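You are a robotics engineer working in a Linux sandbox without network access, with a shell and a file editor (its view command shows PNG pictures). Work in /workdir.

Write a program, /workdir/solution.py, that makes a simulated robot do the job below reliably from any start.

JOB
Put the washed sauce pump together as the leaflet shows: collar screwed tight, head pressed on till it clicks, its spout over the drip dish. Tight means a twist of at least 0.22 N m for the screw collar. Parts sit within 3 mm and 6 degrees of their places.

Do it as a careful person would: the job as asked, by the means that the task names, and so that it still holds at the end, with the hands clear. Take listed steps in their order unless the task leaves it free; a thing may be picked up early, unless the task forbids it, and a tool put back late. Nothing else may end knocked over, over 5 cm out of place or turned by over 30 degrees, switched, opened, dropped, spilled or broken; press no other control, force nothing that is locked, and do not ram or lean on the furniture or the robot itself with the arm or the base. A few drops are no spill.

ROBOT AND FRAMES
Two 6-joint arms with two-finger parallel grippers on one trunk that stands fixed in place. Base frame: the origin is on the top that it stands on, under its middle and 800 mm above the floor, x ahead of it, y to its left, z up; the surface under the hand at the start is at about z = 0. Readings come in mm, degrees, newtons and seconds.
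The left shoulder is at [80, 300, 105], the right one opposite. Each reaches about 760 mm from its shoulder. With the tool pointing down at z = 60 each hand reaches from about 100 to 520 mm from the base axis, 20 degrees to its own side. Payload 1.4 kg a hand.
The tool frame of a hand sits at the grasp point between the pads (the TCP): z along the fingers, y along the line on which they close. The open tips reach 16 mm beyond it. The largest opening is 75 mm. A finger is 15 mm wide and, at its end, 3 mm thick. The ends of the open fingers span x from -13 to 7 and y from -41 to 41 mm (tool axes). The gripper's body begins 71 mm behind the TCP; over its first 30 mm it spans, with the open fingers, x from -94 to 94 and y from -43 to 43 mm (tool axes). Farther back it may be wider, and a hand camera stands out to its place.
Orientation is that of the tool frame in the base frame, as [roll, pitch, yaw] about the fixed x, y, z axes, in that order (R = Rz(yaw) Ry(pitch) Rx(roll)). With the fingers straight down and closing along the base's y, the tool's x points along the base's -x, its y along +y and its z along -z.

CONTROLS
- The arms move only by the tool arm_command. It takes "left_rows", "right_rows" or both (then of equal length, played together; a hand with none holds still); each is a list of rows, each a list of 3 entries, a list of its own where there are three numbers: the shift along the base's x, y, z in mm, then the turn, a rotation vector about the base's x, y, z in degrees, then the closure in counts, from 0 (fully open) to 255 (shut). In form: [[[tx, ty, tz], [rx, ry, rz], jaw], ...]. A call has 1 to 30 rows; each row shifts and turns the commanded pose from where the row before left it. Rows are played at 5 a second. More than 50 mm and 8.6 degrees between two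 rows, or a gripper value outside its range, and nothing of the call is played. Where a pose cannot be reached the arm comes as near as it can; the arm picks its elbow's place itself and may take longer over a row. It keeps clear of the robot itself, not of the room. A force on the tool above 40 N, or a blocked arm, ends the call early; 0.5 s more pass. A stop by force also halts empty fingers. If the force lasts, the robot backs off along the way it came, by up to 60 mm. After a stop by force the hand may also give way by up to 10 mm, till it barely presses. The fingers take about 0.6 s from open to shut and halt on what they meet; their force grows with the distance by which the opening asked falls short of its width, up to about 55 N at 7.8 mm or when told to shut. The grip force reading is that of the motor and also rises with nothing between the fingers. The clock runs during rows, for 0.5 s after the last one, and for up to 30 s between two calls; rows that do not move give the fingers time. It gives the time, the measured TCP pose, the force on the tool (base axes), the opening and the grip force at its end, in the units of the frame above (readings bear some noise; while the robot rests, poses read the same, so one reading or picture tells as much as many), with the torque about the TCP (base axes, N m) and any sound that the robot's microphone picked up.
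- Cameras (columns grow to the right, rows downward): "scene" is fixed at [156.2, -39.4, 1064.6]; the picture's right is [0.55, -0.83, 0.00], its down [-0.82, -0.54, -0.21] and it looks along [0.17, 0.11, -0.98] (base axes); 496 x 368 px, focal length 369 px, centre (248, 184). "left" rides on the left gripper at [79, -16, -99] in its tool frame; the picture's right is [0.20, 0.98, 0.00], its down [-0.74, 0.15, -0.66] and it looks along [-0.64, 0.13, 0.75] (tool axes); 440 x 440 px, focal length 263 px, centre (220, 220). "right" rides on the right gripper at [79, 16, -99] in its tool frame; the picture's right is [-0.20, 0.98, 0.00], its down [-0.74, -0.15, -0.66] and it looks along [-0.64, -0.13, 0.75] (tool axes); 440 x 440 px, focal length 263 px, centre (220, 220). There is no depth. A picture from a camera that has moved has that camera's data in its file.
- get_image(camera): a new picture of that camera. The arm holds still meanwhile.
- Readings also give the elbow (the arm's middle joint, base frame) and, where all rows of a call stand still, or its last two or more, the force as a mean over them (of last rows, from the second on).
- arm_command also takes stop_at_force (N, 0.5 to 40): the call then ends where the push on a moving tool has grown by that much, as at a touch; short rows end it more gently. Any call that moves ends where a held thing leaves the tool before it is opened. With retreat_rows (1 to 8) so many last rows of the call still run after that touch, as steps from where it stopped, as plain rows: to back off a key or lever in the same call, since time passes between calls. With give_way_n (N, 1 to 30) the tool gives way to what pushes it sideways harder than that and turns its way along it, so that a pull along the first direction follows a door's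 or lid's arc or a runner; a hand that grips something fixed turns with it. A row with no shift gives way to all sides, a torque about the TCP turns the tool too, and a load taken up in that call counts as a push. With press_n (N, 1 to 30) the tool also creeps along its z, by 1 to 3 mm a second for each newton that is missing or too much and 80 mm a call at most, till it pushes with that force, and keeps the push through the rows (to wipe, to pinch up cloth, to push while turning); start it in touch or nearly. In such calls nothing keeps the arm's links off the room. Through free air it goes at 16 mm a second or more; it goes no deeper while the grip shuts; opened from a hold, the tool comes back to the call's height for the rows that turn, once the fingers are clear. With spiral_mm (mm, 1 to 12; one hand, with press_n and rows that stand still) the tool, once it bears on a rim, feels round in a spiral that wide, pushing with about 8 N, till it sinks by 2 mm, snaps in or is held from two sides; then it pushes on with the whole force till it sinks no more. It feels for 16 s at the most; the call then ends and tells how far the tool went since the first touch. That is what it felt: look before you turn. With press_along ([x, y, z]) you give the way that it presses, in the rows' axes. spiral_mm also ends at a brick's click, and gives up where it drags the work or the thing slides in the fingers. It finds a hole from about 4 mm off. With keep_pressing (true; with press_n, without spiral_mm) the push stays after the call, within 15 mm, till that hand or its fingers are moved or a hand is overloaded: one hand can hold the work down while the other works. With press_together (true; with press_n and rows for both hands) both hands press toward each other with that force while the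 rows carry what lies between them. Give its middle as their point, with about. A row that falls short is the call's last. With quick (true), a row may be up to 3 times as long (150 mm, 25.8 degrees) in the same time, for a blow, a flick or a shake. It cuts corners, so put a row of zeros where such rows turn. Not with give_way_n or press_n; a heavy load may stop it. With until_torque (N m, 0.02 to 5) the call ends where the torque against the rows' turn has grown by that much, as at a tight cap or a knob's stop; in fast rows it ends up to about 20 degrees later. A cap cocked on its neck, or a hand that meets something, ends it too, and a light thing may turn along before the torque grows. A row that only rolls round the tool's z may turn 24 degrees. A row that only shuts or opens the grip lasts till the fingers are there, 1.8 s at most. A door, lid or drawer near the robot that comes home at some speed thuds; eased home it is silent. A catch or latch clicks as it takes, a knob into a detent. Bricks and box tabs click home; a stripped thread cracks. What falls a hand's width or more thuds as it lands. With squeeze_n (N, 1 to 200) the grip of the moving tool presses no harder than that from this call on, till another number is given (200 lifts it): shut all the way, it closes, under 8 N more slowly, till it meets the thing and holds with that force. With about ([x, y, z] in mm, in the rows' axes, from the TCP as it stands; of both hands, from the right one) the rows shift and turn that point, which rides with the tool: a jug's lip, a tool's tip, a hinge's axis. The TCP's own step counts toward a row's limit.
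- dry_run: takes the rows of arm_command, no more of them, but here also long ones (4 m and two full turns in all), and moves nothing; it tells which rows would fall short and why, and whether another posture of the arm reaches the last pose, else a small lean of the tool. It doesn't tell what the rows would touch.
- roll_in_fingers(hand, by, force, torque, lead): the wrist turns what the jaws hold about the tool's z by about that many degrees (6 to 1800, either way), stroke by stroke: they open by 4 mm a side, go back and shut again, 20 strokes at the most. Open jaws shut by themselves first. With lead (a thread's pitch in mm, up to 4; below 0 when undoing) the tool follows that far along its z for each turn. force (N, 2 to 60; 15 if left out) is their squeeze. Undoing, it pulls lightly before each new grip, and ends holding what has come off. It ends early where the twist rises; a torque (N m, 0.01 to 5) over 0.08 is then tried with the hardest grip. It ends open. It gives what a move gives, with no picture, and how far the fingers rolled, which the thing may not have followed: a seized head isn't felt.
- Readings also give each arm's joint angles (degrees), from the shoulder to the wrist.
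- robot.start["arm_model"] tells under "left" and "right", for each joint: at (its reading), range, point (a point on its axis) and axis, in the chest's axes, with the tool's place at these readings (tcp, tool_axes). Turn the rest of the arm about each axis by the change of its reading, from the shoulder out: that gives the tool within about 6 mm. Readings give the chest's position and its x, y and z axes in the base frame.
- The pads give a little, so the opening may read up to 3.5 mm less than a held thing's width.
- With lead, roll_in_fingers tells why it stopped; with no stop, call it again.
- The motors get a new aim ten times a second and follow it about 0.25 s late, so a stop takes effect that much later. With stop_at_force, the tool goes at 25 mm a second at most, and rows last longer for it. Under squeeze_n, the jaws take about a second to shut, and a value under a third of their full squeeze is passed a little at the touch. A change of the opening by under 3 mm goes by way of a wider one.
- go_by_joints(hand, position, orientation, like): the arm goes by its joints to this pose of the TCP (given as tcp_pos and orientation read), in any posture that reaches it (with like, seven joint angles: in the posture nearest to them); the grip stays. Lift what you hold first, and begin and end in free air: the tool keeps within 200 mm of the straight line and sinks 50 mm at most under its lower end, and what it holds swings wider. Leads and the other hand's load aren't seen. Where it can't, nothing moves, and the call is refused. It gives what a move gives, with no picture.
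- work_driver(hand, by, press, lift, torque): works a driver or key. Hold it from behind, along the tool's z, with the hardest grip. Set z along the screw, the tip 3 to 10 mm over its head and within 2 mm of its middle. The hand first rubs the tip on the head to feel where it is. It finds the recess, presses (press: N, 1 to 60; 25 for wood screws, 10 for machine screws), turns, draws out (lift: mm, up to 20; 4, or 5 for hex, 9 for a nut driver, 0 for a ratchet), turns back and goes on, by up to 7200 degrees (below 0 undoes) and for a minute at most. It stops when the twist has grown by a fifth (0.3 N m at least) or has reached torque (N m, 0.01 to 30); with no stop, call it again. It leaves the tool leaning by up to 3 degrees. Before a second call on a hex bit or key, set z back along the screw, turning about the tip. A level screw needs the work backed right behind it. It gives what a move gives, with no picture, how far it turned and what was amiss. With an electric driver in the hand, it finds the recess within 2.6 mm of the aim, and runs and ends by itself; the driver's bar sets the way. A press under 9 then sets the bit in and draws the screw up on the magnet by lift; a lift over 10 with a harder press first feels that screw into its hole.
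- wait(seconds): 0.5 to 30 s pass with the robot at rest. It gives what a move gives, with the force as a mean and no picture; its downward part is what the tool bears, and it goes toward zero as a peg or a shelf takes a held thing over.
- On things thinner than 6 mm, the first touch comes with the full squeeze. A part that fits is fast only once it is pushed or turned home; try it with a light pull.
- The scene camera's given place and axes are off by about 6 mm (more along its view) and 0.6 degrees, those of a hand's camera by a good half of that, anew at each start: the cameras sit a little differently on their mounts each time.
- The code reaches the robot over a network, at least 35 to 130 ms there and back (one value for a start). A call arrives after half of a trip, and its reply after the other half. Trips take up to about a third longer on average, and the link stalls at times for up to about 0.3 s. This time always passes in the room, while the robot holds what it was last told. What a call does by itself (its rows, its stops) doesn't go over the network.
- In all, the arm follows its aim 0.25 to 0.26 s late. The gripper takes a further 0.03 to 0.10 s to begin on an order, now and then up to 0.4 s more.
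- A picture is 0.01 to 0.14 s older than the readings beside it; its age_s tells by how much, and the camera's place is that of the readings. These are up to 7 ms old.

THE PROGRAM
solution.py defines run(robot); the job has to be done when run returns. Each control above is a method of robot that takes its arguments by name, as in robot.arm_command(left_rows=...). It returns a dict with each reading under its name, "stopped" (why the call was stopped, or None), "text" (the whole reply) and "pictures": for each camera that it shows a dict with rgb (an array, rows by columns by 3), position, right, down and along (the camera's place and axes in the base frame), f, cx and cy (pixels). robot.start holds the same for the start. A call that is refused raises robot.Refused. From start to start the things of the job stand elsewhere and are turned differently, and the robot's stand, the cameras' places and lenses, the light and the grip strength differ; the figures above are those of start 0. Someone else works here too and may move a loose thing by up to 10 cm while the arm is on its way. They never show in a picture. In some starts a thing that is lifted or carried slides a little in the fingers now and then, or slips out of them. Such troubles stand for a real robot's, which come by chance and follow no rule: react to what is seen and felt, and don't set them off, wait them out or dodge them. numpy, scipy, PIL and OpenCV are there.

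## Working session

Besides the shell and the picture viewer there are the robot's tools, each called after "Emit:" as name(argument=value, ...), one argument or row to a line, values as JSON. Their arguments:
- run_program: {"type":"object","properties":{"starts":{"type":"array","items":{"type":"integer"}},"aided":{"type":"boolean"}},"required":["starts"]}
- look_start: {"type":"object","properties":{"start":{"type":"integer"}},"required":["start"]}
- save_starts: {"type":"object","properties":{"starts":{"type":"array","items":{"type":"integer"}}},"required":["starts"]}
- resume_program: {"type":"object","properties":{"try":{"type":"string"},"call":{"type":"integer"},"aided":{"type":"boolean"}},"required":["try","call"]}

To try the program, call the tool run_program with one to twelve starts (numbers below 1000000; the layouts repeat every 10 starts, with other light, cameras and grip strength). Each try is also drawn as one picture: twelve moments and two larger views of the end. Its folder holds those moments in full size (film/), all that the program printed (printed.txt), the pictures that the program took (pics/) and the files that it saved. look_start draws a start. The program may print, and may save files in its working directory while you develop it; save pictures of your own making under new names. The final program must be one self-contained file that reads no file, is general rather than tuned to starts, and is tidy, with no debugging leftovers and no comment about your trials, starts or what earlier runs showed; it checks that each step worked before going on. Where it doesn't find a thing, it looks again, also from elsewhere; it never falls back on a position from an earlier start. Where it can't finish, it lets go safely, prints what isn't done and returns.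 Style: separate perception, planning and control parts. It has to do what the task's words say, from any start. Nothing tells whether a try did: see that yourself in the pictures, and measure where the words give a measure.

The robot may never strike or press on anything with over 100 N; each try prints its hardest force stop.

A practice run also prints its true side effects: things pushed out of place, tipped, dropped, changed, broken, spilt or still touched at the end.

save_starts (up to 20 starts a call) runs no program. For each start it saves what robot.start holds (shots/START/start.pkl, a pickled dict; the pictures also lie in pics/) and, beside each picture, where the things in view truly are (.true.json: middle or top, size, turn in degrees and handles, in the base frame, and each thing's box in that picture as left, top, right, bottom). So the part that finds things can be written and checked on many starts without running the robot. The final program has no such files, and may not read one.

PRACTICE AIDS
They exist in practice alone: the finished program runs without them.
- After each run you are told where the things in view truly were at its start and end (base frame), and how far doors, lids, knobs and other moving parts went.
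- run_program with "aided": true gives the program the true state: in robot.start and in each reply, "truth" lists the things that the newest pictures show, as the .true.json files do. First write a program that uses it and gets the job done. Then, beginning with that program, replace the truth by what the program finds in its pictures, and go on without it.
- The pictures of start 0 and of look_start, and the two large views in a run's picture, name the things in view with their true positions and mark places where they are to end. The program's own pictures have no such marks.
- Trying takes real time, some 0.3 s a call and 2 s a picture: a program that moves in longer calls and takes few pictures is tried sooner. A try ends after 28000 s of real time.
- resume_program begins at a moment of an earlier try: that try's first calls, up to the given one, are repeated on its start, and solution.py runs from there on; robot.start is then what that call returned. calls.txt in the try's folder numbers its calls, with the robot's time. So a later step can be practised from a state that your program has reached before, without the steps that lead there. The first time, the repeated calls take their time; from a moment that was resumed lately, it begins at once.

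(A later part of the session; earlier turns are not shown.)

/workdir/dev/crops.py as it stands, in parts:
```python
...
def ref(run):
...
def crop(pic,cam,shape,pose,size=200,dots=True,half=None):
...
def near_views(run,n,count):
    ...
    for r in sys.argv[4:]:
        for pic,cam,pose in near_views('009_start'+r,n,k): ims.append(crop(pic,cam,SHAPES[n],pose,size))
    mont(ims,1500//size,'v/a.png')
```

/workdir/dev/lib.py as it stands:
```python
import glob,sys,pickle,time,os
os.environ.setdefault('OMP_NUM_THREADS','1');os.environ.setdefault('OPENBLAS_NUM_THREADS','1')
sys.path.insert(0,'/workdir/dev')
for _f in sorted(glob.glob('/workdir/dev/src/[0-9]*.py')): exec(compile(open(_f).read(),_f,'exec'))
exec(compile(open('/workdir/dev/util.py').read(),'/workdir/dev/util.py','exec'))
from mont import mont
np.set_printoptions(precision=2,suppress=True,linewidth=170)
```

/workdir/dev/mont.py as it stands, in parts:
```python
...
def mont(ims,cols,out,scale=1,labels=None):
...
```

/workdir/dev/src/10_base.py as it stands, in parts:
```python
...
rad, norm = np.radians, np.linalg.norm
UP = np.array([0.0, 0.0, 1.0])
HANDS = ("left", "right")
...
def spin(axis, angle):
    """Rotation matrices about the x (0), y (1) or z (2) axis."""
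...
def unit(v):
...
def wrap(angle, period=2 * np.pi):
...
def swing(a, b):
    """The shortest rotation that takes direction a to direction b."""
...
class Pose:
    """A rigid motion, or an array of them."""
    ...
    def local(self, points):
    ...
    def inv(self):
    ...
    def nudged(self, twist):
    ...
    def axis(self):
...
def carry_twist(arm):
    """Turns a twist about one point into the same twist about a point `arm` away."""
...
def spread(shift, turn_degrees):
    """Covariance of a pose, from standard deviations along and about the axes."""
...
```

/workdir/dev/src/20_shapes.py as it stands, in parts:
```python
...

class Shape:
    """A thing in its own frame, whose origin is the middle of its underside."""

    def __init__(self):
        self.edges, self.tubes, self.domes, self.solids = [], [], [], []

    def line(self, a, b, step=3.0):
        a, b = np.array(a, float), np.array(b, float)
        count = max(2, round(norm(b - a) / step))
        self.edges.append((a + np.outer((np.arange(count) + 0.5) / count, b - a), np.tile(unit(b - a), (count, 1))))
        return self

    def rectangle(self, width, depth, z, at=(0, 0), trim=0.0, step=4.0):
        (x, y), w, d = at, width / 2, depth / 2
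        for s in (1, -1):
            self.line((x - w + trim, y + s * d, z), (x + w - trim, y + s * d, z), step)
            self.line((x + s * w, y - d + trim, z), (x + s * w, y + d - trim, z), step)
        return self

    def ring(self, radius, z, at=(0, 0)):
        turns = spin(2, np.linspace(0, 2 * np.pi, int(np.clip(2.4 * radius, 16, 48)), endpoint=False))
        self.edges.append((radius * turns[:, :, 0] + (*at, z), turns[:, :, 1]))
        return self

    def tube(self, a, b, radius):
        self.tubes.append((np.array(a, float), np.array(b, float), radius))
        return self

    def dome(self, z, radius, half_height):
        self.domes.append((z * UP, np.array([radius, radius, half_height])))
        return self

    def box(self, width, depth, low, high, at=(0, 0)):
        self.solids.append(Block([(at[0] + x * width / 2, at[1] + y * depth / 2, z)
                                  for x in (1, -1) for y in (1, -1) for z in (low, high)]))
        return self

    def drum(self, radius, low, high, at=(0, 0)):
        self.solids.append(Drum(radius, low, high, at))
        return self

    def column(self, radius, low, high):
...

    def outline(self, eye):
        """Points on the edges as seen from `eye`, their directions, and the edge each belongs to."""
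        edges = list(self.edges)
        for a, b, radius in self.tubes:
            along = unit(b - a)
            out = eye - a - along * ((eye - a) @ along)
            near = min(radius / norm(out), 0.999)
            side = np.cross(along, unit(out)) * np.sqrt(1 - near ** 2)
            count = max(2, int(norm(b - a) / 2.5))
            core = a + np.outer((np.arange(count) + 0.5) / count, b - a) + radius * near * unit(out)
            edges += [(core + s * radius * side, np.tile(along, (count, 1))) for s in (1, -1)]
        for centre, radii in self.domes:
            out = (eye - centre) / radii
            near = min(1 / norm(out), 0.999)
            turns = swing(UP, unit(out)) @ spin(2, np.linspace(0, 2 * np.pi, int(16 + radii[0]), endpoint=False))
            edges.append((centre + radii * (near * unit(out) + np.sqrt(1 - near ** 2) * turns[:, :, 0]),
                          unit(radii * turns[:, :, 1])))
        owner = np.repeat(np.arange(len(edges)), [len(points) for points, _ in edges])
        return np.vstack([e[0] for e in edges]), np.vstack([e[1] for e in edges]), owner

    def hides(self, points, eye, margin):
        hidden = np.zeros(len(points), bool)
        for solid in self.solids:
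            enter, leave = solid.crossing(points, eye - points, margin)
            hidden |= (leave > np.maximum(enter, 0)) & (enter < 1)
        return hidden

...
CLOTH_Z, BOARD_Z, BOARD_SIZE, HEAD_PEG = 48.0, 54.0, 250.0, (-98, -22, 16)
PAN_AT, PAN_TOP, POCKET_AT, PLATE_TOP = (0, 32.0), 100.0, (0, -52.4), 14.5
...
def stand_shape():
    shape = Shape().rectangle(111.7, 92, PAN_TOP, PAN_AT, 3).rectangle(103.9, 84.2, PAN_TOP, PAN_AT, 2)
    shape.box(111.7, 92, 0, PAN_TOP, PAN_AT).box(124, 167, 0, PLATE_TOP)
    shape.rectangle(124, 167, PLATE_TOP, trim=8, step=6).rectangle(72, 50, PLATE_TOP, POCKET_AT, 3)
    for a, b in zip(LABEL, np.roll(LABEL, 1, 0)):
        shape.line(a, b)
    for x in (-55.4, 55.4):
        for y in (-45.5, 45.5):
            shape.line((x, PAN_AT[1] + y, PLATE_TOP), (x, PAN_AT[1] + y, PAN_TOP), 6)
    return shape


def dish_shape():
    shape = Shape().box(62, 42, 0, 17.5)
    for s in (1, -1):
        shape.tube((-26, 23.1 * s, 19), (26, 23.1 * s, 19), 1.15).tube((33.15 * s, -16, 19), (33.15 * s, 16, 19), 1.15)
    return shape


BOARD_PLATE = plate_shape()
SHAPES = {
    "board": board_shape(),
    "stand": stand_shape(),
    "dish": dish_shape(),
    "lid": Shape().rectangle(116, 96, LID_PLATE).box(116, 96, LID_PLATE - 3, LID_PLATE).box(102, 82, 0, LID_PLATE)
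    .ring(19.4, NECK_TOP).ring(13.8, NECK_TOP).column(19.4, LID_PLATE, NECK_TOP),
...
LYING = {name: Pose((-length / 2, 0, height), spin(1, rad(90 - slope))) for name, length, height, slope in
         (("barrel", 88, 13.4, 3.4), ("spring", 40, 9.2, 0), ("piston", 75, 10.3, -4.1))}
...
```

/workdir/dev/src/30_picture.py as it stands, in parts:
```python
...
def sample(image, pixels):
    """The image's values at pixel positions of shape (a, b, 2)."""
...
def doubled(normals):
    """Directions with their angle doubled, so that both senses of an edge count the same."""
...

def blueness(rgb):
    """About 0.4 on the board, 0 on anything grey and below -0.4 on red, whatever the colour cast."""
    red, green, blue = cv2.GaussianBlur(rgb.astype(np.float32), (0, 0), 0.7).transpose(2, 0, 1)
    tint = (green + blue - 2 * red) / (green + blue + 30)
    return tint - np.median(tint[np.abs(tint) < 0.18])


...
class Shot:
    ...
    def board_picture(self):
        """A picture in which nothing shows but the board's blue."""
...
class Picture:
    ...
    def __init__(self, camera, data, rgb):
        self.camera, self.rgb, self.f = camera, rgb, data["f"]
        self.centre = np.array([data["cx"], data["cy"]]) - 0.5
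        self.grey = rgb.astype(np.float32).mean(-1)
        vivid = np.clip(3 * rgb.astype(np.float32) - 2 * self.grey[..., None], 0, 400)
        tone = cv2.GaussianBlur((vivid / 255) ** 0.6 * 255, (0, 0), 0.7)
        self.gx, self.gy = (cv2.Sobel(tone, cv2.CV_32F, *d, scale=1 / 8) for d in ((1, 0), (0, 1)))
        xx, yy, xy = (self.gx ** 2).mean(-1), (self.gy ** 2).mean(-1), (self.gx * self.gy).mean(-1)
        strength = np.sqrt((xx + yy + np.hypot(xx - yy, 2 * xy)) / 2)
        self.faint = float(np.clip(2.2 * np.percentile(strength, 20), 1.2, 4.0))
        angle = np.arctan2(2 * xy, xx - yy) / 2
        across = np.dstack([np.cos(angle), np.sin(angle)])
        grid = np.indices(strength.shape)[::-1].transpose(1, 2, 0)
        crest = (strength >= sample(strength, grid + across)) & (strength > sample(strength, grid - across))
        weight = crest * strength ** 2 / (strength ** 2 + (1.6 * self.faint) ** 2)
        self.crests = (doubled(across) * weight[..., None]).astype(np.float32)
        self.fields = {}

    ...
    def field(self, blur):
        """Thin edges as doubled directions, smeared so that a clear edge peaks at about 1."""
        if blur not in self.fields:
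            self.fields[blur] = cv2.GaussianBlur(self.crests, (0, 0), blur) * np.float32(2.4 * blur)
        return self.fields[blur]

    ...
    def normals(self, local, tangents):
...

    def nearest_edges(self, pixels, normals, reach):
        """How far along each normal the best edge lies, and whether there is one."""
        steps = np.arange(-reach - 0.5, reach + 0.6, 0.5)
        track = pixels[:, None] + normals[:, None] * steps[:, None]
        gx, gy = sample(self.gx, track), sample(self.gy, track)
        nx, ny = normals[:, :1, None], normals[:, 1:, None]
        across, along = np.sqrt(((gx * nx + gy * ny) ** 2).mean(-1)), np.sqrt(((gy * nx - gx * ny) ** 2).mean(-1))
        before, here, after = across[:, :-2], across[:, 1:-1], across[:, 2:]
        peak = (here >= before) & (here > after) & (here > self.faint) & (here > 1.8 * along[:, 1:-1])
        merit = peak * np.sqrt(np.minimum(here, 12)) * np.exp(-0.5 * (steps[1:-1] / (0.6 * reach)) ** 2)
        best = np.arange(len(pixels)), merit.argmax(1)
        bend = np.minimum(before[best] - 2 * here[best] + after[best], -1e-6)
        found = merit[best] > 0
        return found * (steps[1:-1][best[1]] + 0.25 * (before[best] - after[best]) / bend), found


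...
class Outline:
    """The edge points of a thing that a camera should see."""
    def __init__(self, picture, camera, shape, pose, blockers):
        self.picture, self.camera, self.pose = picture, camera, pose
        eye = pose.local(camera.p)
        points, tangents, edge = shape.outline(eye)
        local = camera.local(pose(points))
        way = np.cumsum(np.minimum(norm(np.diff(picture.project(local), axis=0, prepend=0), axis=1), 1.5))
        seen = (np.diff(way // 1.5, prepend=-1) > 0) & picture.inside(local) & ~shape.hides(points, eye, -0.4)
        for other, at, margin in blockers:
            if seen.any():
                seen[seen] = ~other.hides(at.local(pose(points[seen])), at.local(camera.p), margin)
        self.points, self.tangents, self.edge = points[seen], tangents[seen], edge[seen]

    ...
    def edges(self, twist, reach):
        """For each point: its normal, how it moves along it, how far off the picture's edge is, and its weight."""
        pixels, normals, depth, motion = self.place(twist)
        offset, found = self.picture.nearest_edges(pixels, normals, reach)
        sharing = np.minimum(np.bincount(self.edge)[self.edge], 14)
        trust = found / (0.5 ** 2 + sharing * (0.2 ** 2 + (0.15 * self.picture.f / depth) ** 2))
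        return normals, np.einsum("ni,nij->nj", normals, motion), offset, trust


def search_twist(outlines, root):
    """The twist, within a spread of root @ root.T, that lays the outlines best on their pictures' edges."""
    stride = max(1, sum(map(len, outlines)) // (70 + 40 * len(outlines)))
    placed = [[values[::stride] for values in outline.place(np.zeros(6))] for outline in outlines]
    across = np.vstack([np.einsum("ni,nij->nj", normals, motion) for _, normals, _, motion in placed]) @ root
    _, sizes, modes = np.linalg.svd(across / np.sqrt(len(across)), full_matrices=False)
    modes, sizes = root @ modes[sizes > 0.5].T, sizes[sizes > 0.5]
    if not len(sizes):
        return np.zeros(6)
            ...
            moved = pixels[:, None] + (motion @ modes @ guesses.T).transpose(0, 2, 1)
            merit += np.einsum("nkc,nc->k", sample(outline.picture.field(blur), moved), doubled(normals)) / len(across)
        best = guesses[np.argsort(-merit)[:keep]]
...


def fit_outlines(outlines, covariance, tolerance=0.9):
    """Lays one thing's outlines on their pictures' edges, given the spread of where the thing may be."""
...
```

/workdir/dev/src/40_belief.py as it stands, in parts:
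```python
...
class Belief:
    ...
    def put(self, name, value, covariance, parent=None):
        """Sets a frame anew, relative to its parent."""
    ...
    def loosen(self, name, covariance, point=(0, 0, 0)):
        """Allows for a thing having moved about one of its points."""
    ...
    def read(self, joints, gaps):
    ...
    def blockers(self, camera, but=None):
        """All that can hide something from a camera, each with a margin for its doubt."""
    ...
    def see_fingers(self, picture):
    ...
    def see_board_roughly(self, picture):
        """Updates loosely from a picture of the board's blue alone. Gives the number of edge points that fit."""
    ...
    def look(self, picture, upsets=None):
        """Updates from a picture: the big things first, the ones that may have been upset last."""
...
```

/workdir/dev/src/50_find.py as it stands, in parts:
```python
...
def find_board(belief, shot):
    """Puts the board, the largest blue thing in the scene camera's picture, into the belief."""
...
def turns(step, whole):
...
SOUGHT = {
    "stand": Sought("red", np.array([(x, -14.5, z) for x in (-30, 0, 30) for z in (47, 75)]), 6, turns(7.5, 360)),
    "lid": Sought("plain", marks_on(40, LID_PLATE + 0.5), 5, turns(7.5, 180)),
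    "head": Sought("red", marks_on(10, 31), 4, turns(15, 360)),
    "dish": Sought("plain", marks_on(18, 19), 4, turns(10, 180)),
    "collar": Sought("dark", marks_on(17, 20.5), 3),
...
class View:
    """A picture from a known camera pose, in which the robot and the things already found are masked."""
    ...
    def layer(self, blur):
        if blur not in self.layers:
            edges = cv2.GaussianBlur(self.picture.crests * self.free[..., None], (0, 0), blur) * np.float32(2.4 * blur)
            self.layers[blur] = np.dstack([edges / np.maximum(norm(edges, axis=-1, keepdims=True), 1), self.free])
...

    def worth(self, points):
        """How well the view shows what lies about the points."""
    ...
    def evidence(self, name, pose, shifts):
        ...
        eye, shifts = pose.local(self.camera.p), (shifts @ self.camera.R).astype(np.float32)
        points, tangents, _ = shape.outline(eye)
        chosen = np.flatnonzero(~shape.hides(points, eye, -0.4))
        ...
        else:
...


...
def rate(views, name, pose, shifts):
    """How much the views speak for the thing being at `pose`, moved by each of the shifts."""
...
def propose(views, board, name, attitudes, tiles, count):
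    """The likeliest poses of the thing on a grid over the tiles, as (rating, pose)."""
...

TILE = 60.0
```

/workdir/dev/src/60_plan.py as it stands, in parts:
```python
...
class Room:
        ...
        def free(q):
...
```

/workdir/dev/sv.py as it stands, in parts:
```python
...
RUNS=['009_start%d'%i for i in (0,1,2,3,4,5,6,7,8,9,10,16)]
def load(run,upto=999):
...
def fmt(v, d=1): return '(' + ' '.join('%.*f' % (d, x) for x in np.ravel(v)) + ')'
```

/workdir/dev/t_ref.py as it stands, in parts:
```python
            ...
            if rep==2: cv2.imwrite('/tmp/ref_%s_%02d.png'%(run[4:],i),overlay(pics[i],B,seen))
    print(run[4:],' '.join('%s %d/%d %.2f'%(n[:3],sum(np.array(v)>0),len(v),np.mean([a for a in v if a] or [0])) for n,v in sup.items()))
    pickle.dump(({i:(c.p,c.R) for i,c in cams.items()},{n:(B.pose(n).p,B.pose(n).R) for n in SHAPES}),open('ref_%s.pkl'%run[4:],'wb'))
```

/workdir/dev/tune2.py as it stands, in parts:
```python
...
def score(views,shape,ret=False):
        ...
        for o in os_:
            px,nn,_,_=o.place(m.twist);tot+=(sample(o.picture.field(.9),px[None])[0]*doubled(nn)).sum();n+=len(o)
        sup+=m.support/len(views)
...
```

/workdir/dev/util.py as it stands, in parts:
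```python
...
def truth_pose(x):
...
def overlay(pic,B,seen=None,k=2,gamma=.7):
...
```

```bash
cd /workdir/dev; python3 - <<'E'
p='src/50_find.py';s=open(p).read()
s=s.replace('''

TILE = 60.0
''','''

def resting_doubt(board, name, pose):
    """How a thing may be turned and raised, about its middle: more so where it lies across the board's edge."""
    beyond = np.abs(board.local(pose(SHAPES[name].cloud))[:, :2]).max(-1) - BOARD_SIZE / 2
    height, tilt = (2.5, 5) if beyond.min() < 1 and beyond.max() > -1 else (0.5, 0.6)
    if name in ("stand", "head"):
        height, tilt = (1.5, 2) if name == "stand" else (6, 3)
    doubt = spread((3, 3, height), (tilt, tilt, 5))
    if name in ROUND_PARTS:
        across = np.eye(6)
        across[3:, 3:] -= np.outer(pose.axis, pose.axis)
        doubt = across @ doubt @ across.T
    return doubt


def refine(views, board, name, pose):
    """Lays the thing on the edges of all views at once. Gives its rating and pose."""
    shape = SHAPES[name]
    best = sorted(views, key=lambda view: -view.worth(pose(shape.cloud)))[:8]
    for share in (1, 0.3):
        outlines = [Outline(view.picture, view.camera, shape, pose, view.blockers) for view in best]
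        outlines = [outline for outline in outlines if len(outline) > 8]
        if outlines:
            A = carry_twist(-pose.R @ shape.middle)
            pose = pose.nudged(fit_outlines(outlines, share * A @ resting_doubt(board, name, pose) @ A.T, 1.3).twist)
    return rate(views, name, pose, np.zeros((1, 3)))[0], pose


def locate(views, board, name, tiles):
    """The thing's pose if the views show it on these tiles, and its rating."""
    best = (0, None)
    upright = [Pose(R=spin(2, turn)) for turn in SOUGHT[name].turns]
    lying = [Pose(R=spin(2, turn)) @ LYING[name] for turn in turns(12, 360)] if name in LYING else []
    for attitudes in (upright, lying):
        if best[0] < SURE:
            found = [refine(views, board, name, pose) for _, pose in propose(views, board, name, attitudes, tiles, 4)]
            best = max([best] + found, key=lambda entry: entry[0])
    return best


class Survey:
    """Pictures from all round, gone through again and again as more things are found in them."""

    def __init__(self, belief, shots):
        self.belief, self.shots = belief, shots
        self.pictures = [shot.picture() for shot in shots]

    def replay(self, shots, pictures):
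        """Gives the pictures one by one, with the belief's arms as they stood for each."""
        now = dict(self.belief.joints), dict(self.belief.gaps)
        for shot, picture in zip(shots, pictures):
            self.belief.read(shot.joints, shot.gaps)
            yield picture
        self.belief.read(*now)

    def calibrate(self):
        """Finds the arms' errors roughly from the board's blue, beginning with the fullest views of it."""
        belief, rough = self.belief, [shot.board_picture() for shot in self.shots]
        shown = [len(Outline(picture, belief.pose(picture.camera + " camera"), BOARD_PLATE, belief.pose("board"),
                             belief.blockers(picture.camera, "board"))) for picture in self.replay(self.shots, rough)]
        order = np.argsort(shown)[::-1]
        self.shots, self.pictures, rough = ([items[i] for i in order] for items in (self.shots, self.pictures, rough))
        for picture in self.replay(self.shots, rough):
            belief.see_board_roughly(picture)

    def views(self):
        """Fits all that is known to the pictures, without counting them as seen yet."""
        doubt, views = self.belief.P.copy(), []
        for picture in self.replay(self.shots, self.pictures):
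            self.belief.look(picture)
            views.append(View(picture, self.belief))
        self.belief.P = doubt
        return views

    def find(self, names, tiles):
        """Puts the things into the belief. Gives the names of those that do not show."""
        belief, missing = self.belief, []
        for name in names:
            rating, pose = locate(self.views(), belief.pose("board"), name, tiles)
            if rating < PLAUSIBLE:
                missing.append(name)
                continue
            belief.put(name, pose, np.zeros((6, 6)))
            belief.loosen(name, 0.15 * resting_doubt(belief.pose("board"), name, pose), SHAPES[name].middle)
        return missing

    def conclude(self):
        for picture in self.replay(self.shots, self.pictures):
            self.belief.look(picture)


TILE, PLAUSIBLE, SURE = 60.0, 0.6, 0.75
ROUND_PARTS = ("barrel", "ball", "spring", "piston", "collar")
''')
open(p,'w').write(s)
E
cat > t_find.py <<'E'
from crops import *
loc0=locate
def locate(views,board,name,tiles):
    t0=time.time();r=loc0(views,board,name,tiles);R[name]=r[0],time.time()-t0;return r
import lib;lib.locate=locate
for run in (RUNS[int(sys.argv[1])::2] if len(sys.argv)<3 else ['009_start'+a for a in sys.argv[2:]]):
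    B,first,shots,tr=load(run);t0=time.time();R={}
    for h in HANDS: B.see_fingers(first[h].picture())
    B.read(shots[0].joints,shots[0].gaps);find_board(B,shots[0])
    S=Survey(B,shots);S.calibrate();S.views()
    b=B.pose('board').p;tiles=[b+(x,y,0) for x in np.arange(-110,200,60) for y in np.arange(-310,240,60)]
    miss=S.find(['stand'],[t for t in tiles if t[1]<b[1]-150])+S.find(list(SOUGHT)[1:],tiles);S.conclude()
    G=truth_pose(tr['board'])@B.pose('board').inv();o=[]
    for n in SOUGHT:
        if n in miss: o.append('%s MISSING %.2f'%(n,R[n][0]));continue
        p=G@B.pose(n);x=tr[n];c=p((0,-33.5 if n=='head' else 0,x['size'][2]/2))
        o.append('%s %.2f%s t%.0f/%d'%(n[:3],R[n][0],fmt(c-x['centre'],0),np.degrees(np.arccos(p.axis[2])),x['tilt']*(n!='ball'))+('' if n in ROUND_PARTS else ' y%.0f'%np.degrees(wrap(p.yaw-rad(x['yaw']),np.pi if n in('lid','dish') else 2*np.pi))))
    sup={n:[] for n in SHAPES}
    for i,pic in enumerate(S.replay(S.shots,S.pictures)):
        seen=B.look(pic);cv2.imwrite('/tmp/f_%s_%02d.png'%(run[4:],i),overlay(pic,B,seen))
        for n,m in seen.items():
            if m is not None: sup[n].append(m.support if m else 0)
    print(run[9:],'%.0fs'%(time.time()-t0),' '.join(o));print('     ',' '.join('%s %d/%d %.2f'%(n[:3],sum(np.array(v)>0),len(v),np.mean([a for a in v if a] or [0])) for n,v in sup.items()),flush=True)
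E
python3 t_find.py 0 > /tmp/a0 2>&1 & python3 t_find.py 1 > /tmp/a1 2>&1; wait; cat /tmp/a0 /tmp/a1
```

```text
0 57s sta 1.03(-1 -1 0) t2/2 y0 lid 1.06(-0 -0 -0) t4/5 y-0 hea 1.12(0 -0 -0) t1/1 y0 dis 1.22(-0 -0 1) t1/0 y1 col 1.03(0 -0 0) t12/12 bar 0.90(1 -1 1) t86/87 spr 0.91(-1 0 -1) t0/0 pis 0.86(-0 -1 0) t1/0 bal 1.11(-0 -0 0) t0/0
      boa 15/15 0.85 sta 7/7 0.87 dis 11/11 0.86 lid 17/17 0.83 bar 7/7 0.79 bal 9/10 0.89 spr 6/9 0.67 pis 6/9 0.72 col 12/12 0.85 hea 10/11 0.77
2 44s sta 0.85(-0 0 1) t3/3 y0 lid 1.11(-0 -0 0) t1/0 y0 hea 1.08(0 -1 1) t1/1 y-0 dis 1.21(-3 -1 1) t7/7 y0 col 1.07(-0 -0 1) t1/0 bar 0.96(-1 -0 0) t0/0 spr 1.03(0 -0 2) t0/0 pis 0.86(0 -0 0) t1/0 bal 0.98(0 0 1) t0/0
      boa 18/18 0.86 sta 12/12 0.88 dis 7/7 0.67 lid 16/16 0.88 bar 9/10 0.81 bal 11/14 0.82 spr 13/14 0.87 pis 12/13 0.69 col 12/12 0.90 hea 10/11 0.75
4 46s sta 1.01(-2 1 1) t1/2 y-0 lid 1.10(-0 -1 0) t1/0 y0 hea 1.03(1 -0 6) t6/4 y1 dis 1.27(3 1 1) t1/0 y-1 col 1.15(-0 1 0) t0/0 bar 0.94(-1 -1 1) t0/0 spr 1.10(0 1 2) t0/0 pis 0.85(-1 -1 0) t1/0 bal 0.89(1 0 1) t0/0
      boa 17/17 0.85 sta 16/16 0.88 dis 11/11 0.69 lid 15/15 0.86 bar 8/9 0.83 bal 7/10 0.80 spr 14/14 0.85 pis 12/14 0.74 col 14/14 0.93 hea 7/10 0.70
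6 46s sta 1.01(-1 -0 0) t0/0 y-0 lid 1.12(-0 -0 -0) t1/0 y0 hea 1.09(0 -0 1) t2/1 y-0 dis 1.04(0 -4 4) t12/7 y2 col 1.13(-0 0 0) t0/0 bar 0.99(-0 0 1) t0/0 spr 1.08(-0 0 1) t0/0 pis 0.92(0 0 0) t0/0 bal 0.83(-0 -0 -0) t0/0
      boa 16/17 0.88 sta 11/12 0.85 dis 6/8 0.76 lid 16/16 0.85 bar 11/11 0.87 bal 6/9 0.72 spr 9/9 0.85 pis 12/13 0.75 col 12/12 0.95 hea 10/12 0.80
8 43s sta 1.03(-1 -0 1) t1/0 y-0 lid 1.07(-0 0 0) t0/0 y0 hea 1.08(0 -0 1) t1/1 y-0 dis 1.28(-1 0 -0) t1/0 y-0 col 1.01(0 0 1) t0/0 bar 1.05(-0 0 1) t0/0 spr 1.01(1 1 1) t0/0 pis 0.93(0 0 1) t1/0 bal 0.90(-1 -0 -0) t0/0
      boa 17/18 0.90 sta 10/12 0.78 dis 11/12 0.82 lid 15/16 0.87 bar 10/10 0.82 bal 4/7 0.81 spr 7/7 0.78 pis 11/13 0.72 col 11/11 0.89 hea 12/12 0.81
10 58s sta 1.03(-1 -0 0) t2/2 y0 lid 1.03(0 -0 0) t4/5 y-0 hea 1.12(0 -1 1) t1/1 y-0 dis 1.22(2 -2 -1) t0/0 y0 col 1.01(0 0 1) t12/12 bar 0.88(0 -1 1) t87/87 spr 0.96(0 -0 1) t1/0 pis 0.88(-0 -0 0) t0/0 bal 1.03(0 0 1) t0/0
      boa 15/15 0.88 sta 4/4 0.89 dis 3/10 0.80 lid 16/16 0.84 bar 8/8 0.80 bal 8/10 0.88 spr 6/8 0.73 pis 8/8 0.72 col 9/9 0.82 hea 11/11 0.78
1 44s sta 0.97(3 0 2) t2/2 y1 lid 1.10(-0 1 -1) t1/0 y0 hea 1.07(0 0 0) t1/1 y0 dis 1.21(0 -3 0) t1/0 y-0 col 1.02(1 -1 1) t1/0 bar 0.99(2 1 1) t0/0 spr 0.89(-0 0 -0) t0/0 pis 0.84(2 1 0) t0/0 bal 1.06(1 0 1) t0/0
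      boa 15/16 0.84 sta 8/8 0.78 dis 8/13 0.72 lid 16/16 0.81 bar 9/9 0.85 bal 13/14 0.78 spr 5/6 0.71 pis 8/10 0.70 col 11/11 0.83 hea 7/8 0.75
3 45s sta 0.91(-2 -1 0) t0/0 y0 lid 1.08(0 -1 0) t5/5 y0 hea 1.08(0 -0 1) t1/1 y0 dis 1.22(0 0 1) t0/0 y-0 col 1.15(-1 -0 1) t0/0 bar 1.05(-1 -1 0) t0/0 spr 1.05(-0 0 2) t0/0 pis 0.90(-0 -1 -0) t1/0 bal 0.83(-0 -0 0) t0/0
      boa 15/15 0.88 sta 13/13 0.86 dis 9/9 0.84 lid 16/16 0.83 bar 13/13 0.90 bal 4/9 0.73 spr 10/10 0.83 pis 10/11 0.77 col 13/13 0.93 hea 9/10 0.78
5 44s sta 0.98(0 0 -0) t4/3 y0 lid 1.12(-0 -1 -0) t1/0 y0 hea 1.06(0 -0 2) t3/3 y0 dis 1.22(1 -1 1) t1/0 y-0 col 1.02(0 0 1) t1/0 bar 0.92(0 0 0) t1/0 spr 0.85(0 -1 0) t1/0 pis 0.86(1 -0 0) t1/0 bal 1.06(-0 0 0) t0/0
      boa 18/18 0.82 sta 6/8 0.89 dis 12/12 0.80 lid 15/16 0.82 bar 6/7 0.83 bal 7/7 0.89 spr 9/12 0.67 pis 10/14 0.67 col 11/11 0.87 hea 9/14 0.74
7 48s sta 1.05(-1 1 1) t2/2 y0 lid 1.13(0 -0 0) t0/0 y-0 hea 1.05(1 -1 1) t1/1 y-0 dis 1.25(1 -0 3) t7/7 y-0 col 1.12(0 0 2) t1/0 bar 1.05(0 -0 0) t0/0 spr 1.00(0 0 1) t0/0 pis 0.94(-0 -0 1) t1/0 bal 1.05(0 0 1) t0/0
      boa 18/18 0.84 sta 10/10 0.83 dis 7/9 0.91 lid 18/18 0.88 bar 15/15 0.88 bal 11/13 0.81 spr 8/8 0.77 pis 14/14 0.75 col 11/11 0.90 hea 14/14 0.75
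9 43s sta 1.05(-1 0 1) t0/0 y-0 lid 1.12(-0 -0 1) t0/0 y-0 hea 1.08(1 -1 2) t1/1 y-0 dis 1.25(0 -1 2) t3/0 y-0 col 0.99(0 0 2) t2/0 bar 0.99(0 -0 0) t0/0 spr 0.92(-0 0 2) t0/0 pis 0.87(0 -0 1) t0/0 bal 1.01(0 -0 1) t0/0
      boa 16/17 0.86 sta 10/11 0.85 dis 10/10 0.78 lid 14/15 0.86 bar 9/10 0.87 bal 7/8 0.79 spr 10/10 0.85 pis 13/14 0.80 col 9/9 0.88 hea 10/10 0.75
16 44s sta 0.90(-0 0 0) t0/0 y0 lid 1.14(0 -0 0) t0/0 y-0 hea 1.10(0 -1 2) t1/1 y-0 dis 1.13(0 -3 3) t9/7 y1 col 1.10(0 0 2) t1/0 bar 0.96(-0 0 0) t0/0 spr 1.08(0 0 2) t1/0 pis 0.93(-0 0 0) t0/0 bal 0.80(0 -0 0) t0/0
      boa 16/17 0.89 sta 11/12 0.84 dis 6/9 0.74 lid 13/14 0.87 bar 10/10 0.85 bal 5/9 0.74 spr 9/9 0.84 pis 13/13 0.77 col 11/11 0.96 hea 9/10 0.75
```

```bash
cd /workdir/dev; wc -l src/*; python3 - <<'E'
from crops import *
ims=[]
for r in ('009_start2','009_start4','009_start6','009_start1','009_start10'):
    for pic,cam,pose in near_views(r,'dish',5): ims.append(crop(pic,cam,SHAPES['dish'],pose,300))
mont(ims,5,'v/a.png')
E
```

```text
  199 src/10_base.py
  222 src/20_shapes.py
  194 src/30_picture.py
  201 src/40_belief.py
  230 src/50_find.py
  385 src/60_plan.py
  126 src/70_control.py
  321 src/80_job.py
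 1878 total
```

View /workdir/dev/v/a.png

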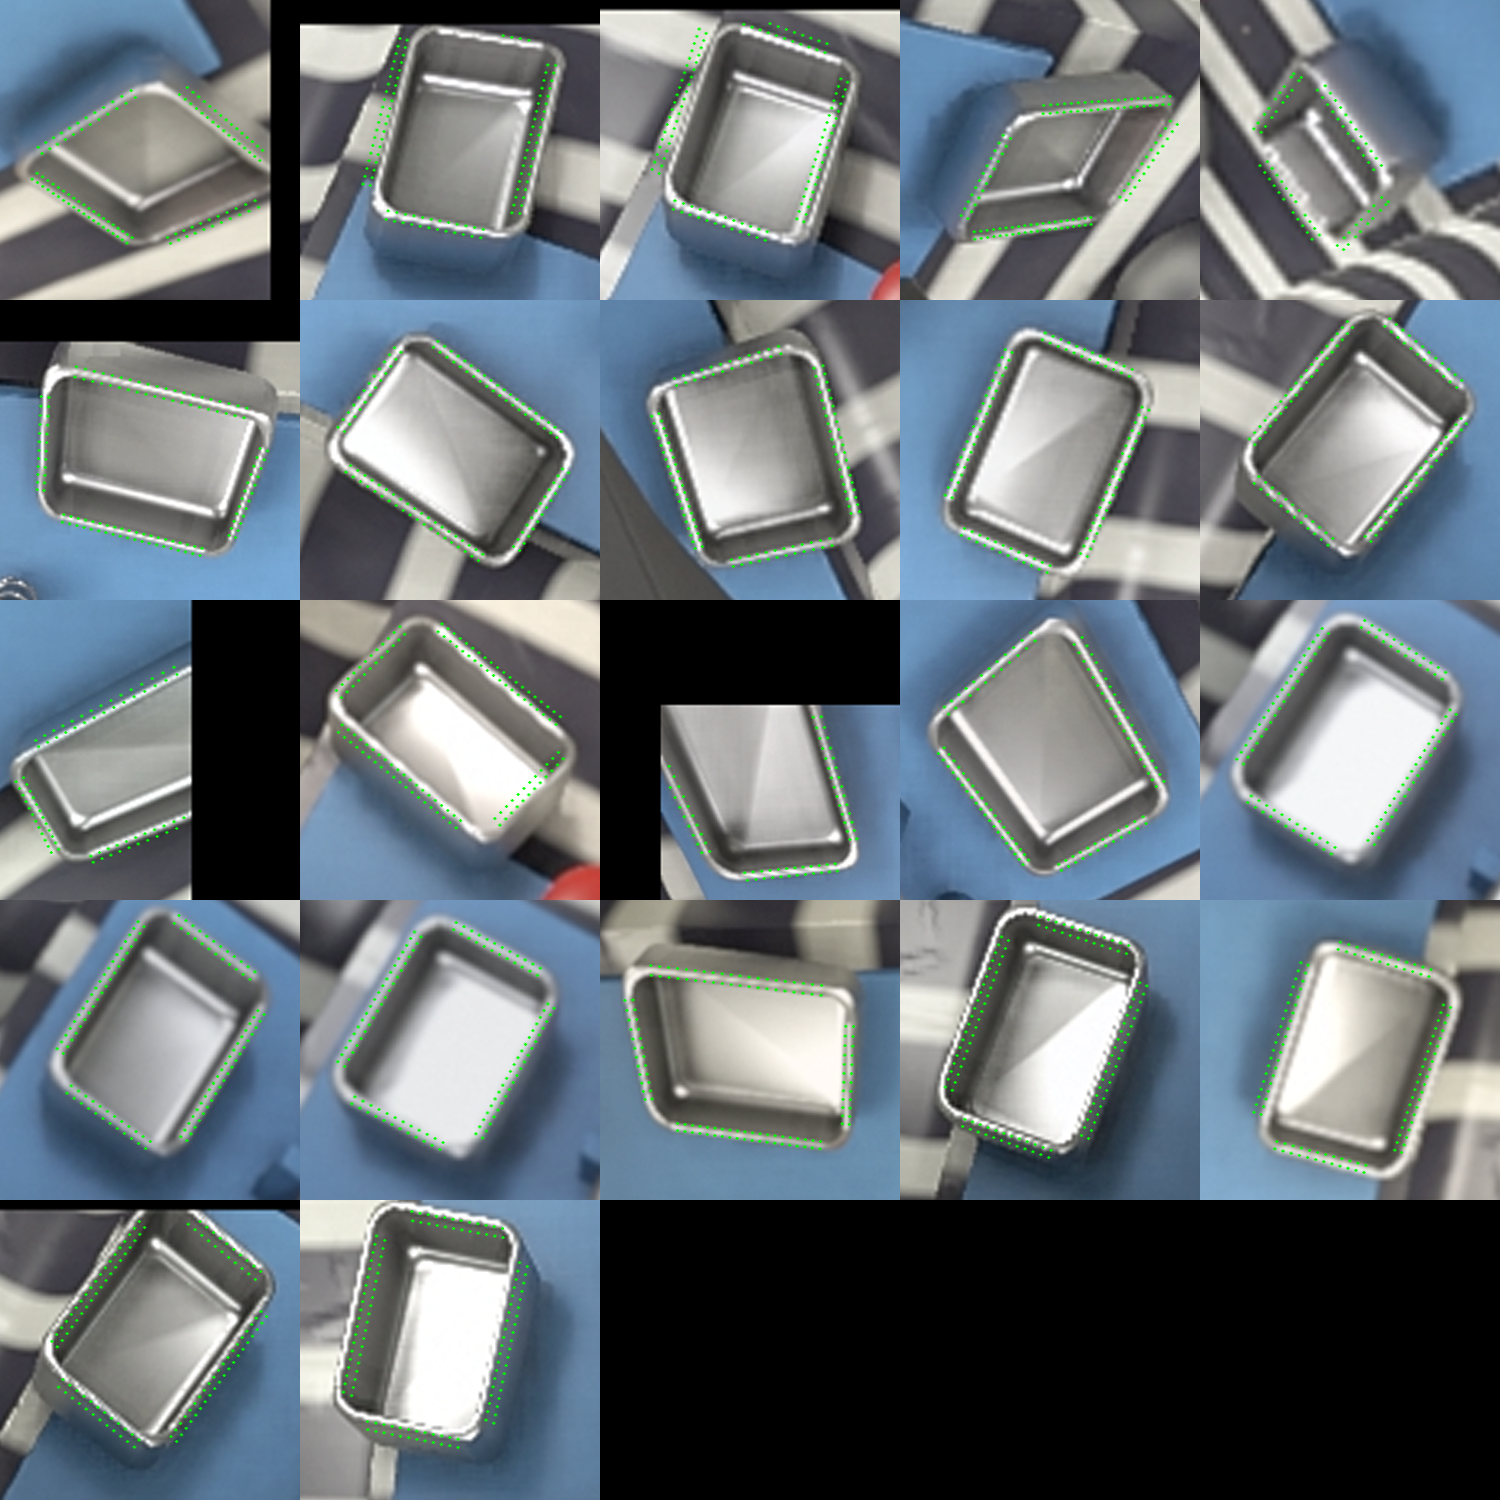

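```bash
cd /workdir/dev; python3 - <<'E'
p='src/20_shapes.py';s=open(p).read()
a=s.index('class Shape:');b=s.index('    def dome(')
s=s[:a]+'''class Shape:
    """A thing in its own frame, whose origin is the middle of its underside.

    An edge is its points, its directions, and whether the picture is brighter to its left.
    """

    def __init__(self):
        self.edges, self.tubes, self.domes, self.solids = [], [], [], []

    def line(self, a, b, step=3.0, bright_left=False):
        a, b = np.array(a, float), np.array(b, float)
        count = max(2, round(norm(b - a) / step))
        self.edges.append((a + np.outer((np.arange(count) + 0.5) / count, b - a), np.tile(unit(b - a), (count, 1)),
                           bright_left))
        return self

    def rectangle(self, width, depth, z, at=(0, 0), trim=0.0, step=4.0, bright=None):
        """`bright` may name the side, "inside" or "outside", that is the brighter."""
        corners = [np.array([at[0] + x * width / 2, at[1] + y * depth / 2, z])
                   for x, y in ((1, 1), (-1, 1), (-1, -1), (1, -1))][::-1 if bright == "outside" else 1]
        for a, b in zip(corners, corners[1:] + corners[:1]):
            self.line(a + trim * unit(b - a), b - trim * unit(b - a), step, bright is not None)
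        return self

    def ring(self, radius, z, at=(0, 0)):
        turns = spin(2, np.linspace(0, 2 * np.pi, int(np.clip(2.4 * radius, 16, 48)), endpoint=False))
        self.edges.append((radius * turns[:, :, 0] + (*at, z), turns[:, :, 1], False))
        return self

    def tube(self, a, b, radius, bright=False):
        self.tubes.append((np.array(a, float), np.array(b, float), radius, bright))
        return self

'''+s[b:]
a=s.index('    def outline(self, eye):');b=s.index('    def hides(')
s=s[:a]+'''    def outline(self, eye):
        """Points on the edges as seen from `eye`, their directions, their edges, and which are bright to the left."""
        edges = list(self.edges)
        for a, b, radius, bright in self.tubes:
            along = unit(b - a)
            out = eye - a - along * ((eye - a) @ along)
            near = min(radius / norm(out), 0.999)
            side = np.cross(along, unit(out)) * np.sqrt(1 - near ** 2)
            count = max(2, int(norm(b - a) / 2.5))
            core = a + np.outer((np.arange(count) + 0.5) / count, b - a) + radius * near * unit(out)
            edges += [(core + s * radius * side, np.tile(s * along, (count, 1)), bright) for s in (1, -1)]
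        for centre, radii in self.domes:
            out = (eye - centre) / radii
            near = min(1 / norm(out), 0.999)
            turns = swing(UP, unit(out)) @ spin(2, np.linspace(0, 2 * np.pi, int(16 + radii[0]), endpoint=False))
            edges.append((centre + radii * (near * unit(out) + np.sqrt(1 - near ** 2) * turns[:, :, 0]),
                          unit(radii * turns[:, :, 1]), False))
        points, tangents, bright = zip(*edges)
        owner = np.repeat(np.arange(len(edges)), list(map(len, points)))
        return np.vstack(points), np.vstack(tangents), owner, np.array(bright)[owner]

'''+s[b:]
s=s.replace('''Shape().rectangle(111.7, 92, PAN_TOP, PAN_AT, 3).rectangle(103.9, 84.2, PAN_TOP, PAN_AT, 2)
''','''Shape().rectangle(111.7, 92, PAN_TOP, PAN_AT, 3, bright="inside")
    shape.rectangle(103.9, 84.2, PAN_TOP, PAN_AT, 2, bright="outside")
''')
s=s.replace('''        shape.tube((-26, 23.1 * s, 19), (26, 23.1 * s, 19), 1.15).tube((33.15 * s, -16, 19), (33.15 * s, 16, 19), 1.15)
''','''        shape.tube((-26, 23.1 * s, 19), (26, 23.1 * s, 19), 1.15, bright=True)
        shape.tube((33.15 * s, -16, 19), (33.15 * s, 16, 19), 1.15, bright=True)
''')
open(p,'w').write(s)

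p='src/30_picture.py';s=open(p).read()
s=s.replace('''def blueness(rgb):''','''def signature(normals, bright_left):
    """What a picture's field of edges holds where an edge with these normals lies."""
    sided = 0.5 * bright_left[:, None]
    return np.hstack([(1 - sided) * doubled(normals), -sided * normals]).astype(np.float32)


def blueness(rgb):''')
s=s.replace('''        self.crests = (doubled(across) * weight[..., None]).astype(np.float32)
''','''        self.slope = np.dstack([self.gx.mean(-1), self.gy.mean(-1)])
        brighter = across * np.sign((across * self.slope).sum(-1, keepdims=True))
        self.crests = (np.dstack([doubled(across), brighter]) * weight[..., None]).astype(np.float32)
''')
s=s.replace('''"""Thin edges as doubled directions, smeared so that a clear edge peaks at about 1."""''','''"""Thin edges, as doubled directions and as directions to their brighter side, smeared to peak at about 1."""''')
s=s.replace("def nearest_edges(self, pixels, normals, reach):","def nearest_edges(self, pixels, normals, bright_left, reach):")
s=s.replace('''        merit = peak * np.sqrt''','''        peak &= ~bright_left[:, None] | ((sample(self.slope, track[:, 1:-1]) * normals[:, None]).sum(-1) < 0)
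        merit = peak * np.sqrt''')
s=s.replace("points, tangents, edge = shape.outline(eye)","points, tangents, edge, bright_left = shape.outline(eye)")
s=s.replace("        self.points, self.tangents, self.edge = points[seen], tangents[seen], edge[seen]","        self.points, self.tangents, self.edge, self.bright_left = (a[seen] for a in (points, tangents, edge, bright_left))")
s=s.replace("nearest_edges(pixels, normals, reach)\n","nearest_edges(pixels, normals, self.bright_left, reach)\n")
s=s.replace('''            merit += np.einsum("nkc,nc->k", sample(outline.picture.field(blur), moved), doubled(normals)) / len(across)''','''            wanted = signature(normals, outline.bright_left[::stride])
            merit += np.einsum("nkc,nc->k", sample(outline.picture.field(blur), moved), wanted) / len(across)''')
open(p,'w').write(s)
p='src/50_find.py';s=open(p).read()
s=s.replace("points, tangents, _ = shape.outline(eye)","points, tangents = shape.outline(eye)[:2]")
s=s.replace("edges = cv2.GaussianBlur(self.picture.crests * self.free[..., None], (0, 0), blur) * np.float32(2.4 * blur)","edges = cv2.GaussianBlur(self.picture.crests[..., :2] * self.free[..., None], (0, 0), blur) * 2.4 * blur")
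open(p,'w').write(s)
E
sed -i 's/(sample(o.picture.field(.9),px\[None\])\[0\]\*doubled(nn))/(sample(o.picture.field(.9),px[None])[0]*signature(nn,o.bright_left))/' tune2.py
python3 t_ref.py 0 > /tmp/a0 2>&1 & python3 t_ref.py 1 > /tmp/a1 2>&1; wait; cat /tmp/a0 /tmp/a1 | cut -c1-60
cat > t.py <<'E'
from tune2 import *
views=[near_views(r,'dish',5) for r in RUNS[:11]]
def dish(w=33.15,d=23.1,z=19,r=1.15):
    shape=Shape().box(62, 42, 0, 17.5)
    for s in (1, -1): shape.tube((-26, d * s, z), (26, d * s, z), r, True).tube((w * s, -16, z), (w * s, 16, z), r, True)
    return shape
import inspect
P={k:v.default for k,v in inspect.signature(dish).parameters.items()}
for rep in range(2):
  for k in ('r','w','d'):
    sc={round(P[k]+j*.2,2):score(views,dish(**{**P,k:P[k]+j*.2})) for j in (-2,-1,0,1,2)};P[k]=max(sc,key=sc.get)
  print(P,score(views,dish(**P),True))
for r in RUNS[:11]:
    B,first,shots,tr=load(r);c,po=ref(r);G=truth_pose(tr['board'])@po['board'].inv();print(fmt((G@po['dish'])((0,0,10))-tr['dish']['centre']),end='')
E
python3 t.py
```

```text
start0 boa 15/15 0.84 sta 7/7 0.83 dis 9/11 0.88 lid 17/17 0
start2 boa 18/18 0.86 sta 12/12 0.88 dis 7/8 0.85 lid 16/16 
start4 boa 17/17 0.85 sta 16/16 0.87 dis 10/11 0.84 lid 15/1
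start6 boa 16/17 0.87 sta 11/12 0.82 dis 7/8 0.88 lid 16/16 
start8 boa 17/18 0.90 sta 10/12 0.76 dis 12/12 0.82 lid 15/1
start10 boa 15/15 0.88 sta 4/4 0.85 dis 8/10 0.79 lid 16/16 
start1 boa 15/16 0.84 sta 7/7 0.78 dis 9/12 0.82 lid 16/16 0
start3 boa 15/15 0.89 sta 13/13 0.86 dis 9/9 0.84 lid 16/16 
start5 boa 17/18 0.83 sta 6/8 0.82 dis 12/12 0.78 lid 15/16 
start7 boa 18/19 0.84 sta 10/10 0.81 dis 8/10 0.82 lid 18/18
start9 boa 16/17 0.86 sta 10/10 0.84 dis 10/10 0.84 lid 14/1
start16 boa 16/17 0.89 sta 11/11 0.83 dis 8/8 0.82 lid 14/14
{'w': 32.95, 'd': 23.1, 'z': 19, 'r': 1.15} (np.float32(0.7026435), np.float64(0.8523368377942098))
{'w': 32.95, 'd': 23.1, 'z': 19, 'r': 1.15} (np.float32(0.7026435), np.float64(0.8523368377942098))
(-0.3 -0.2 0.8)(0.1 -0.6 0.5)(-0.0 -0.4 1.1)(0.3 0.5 0.9)(-0.0 1.0 1.3)(0.7 -0.8 1.0)(-0.0 0.1 1.0)(0.6 -0.2 2.7)(-0.3 -0.0 1.0)(-0.2 -0.4 1.1)(0.2 -0.4 2.0)
```

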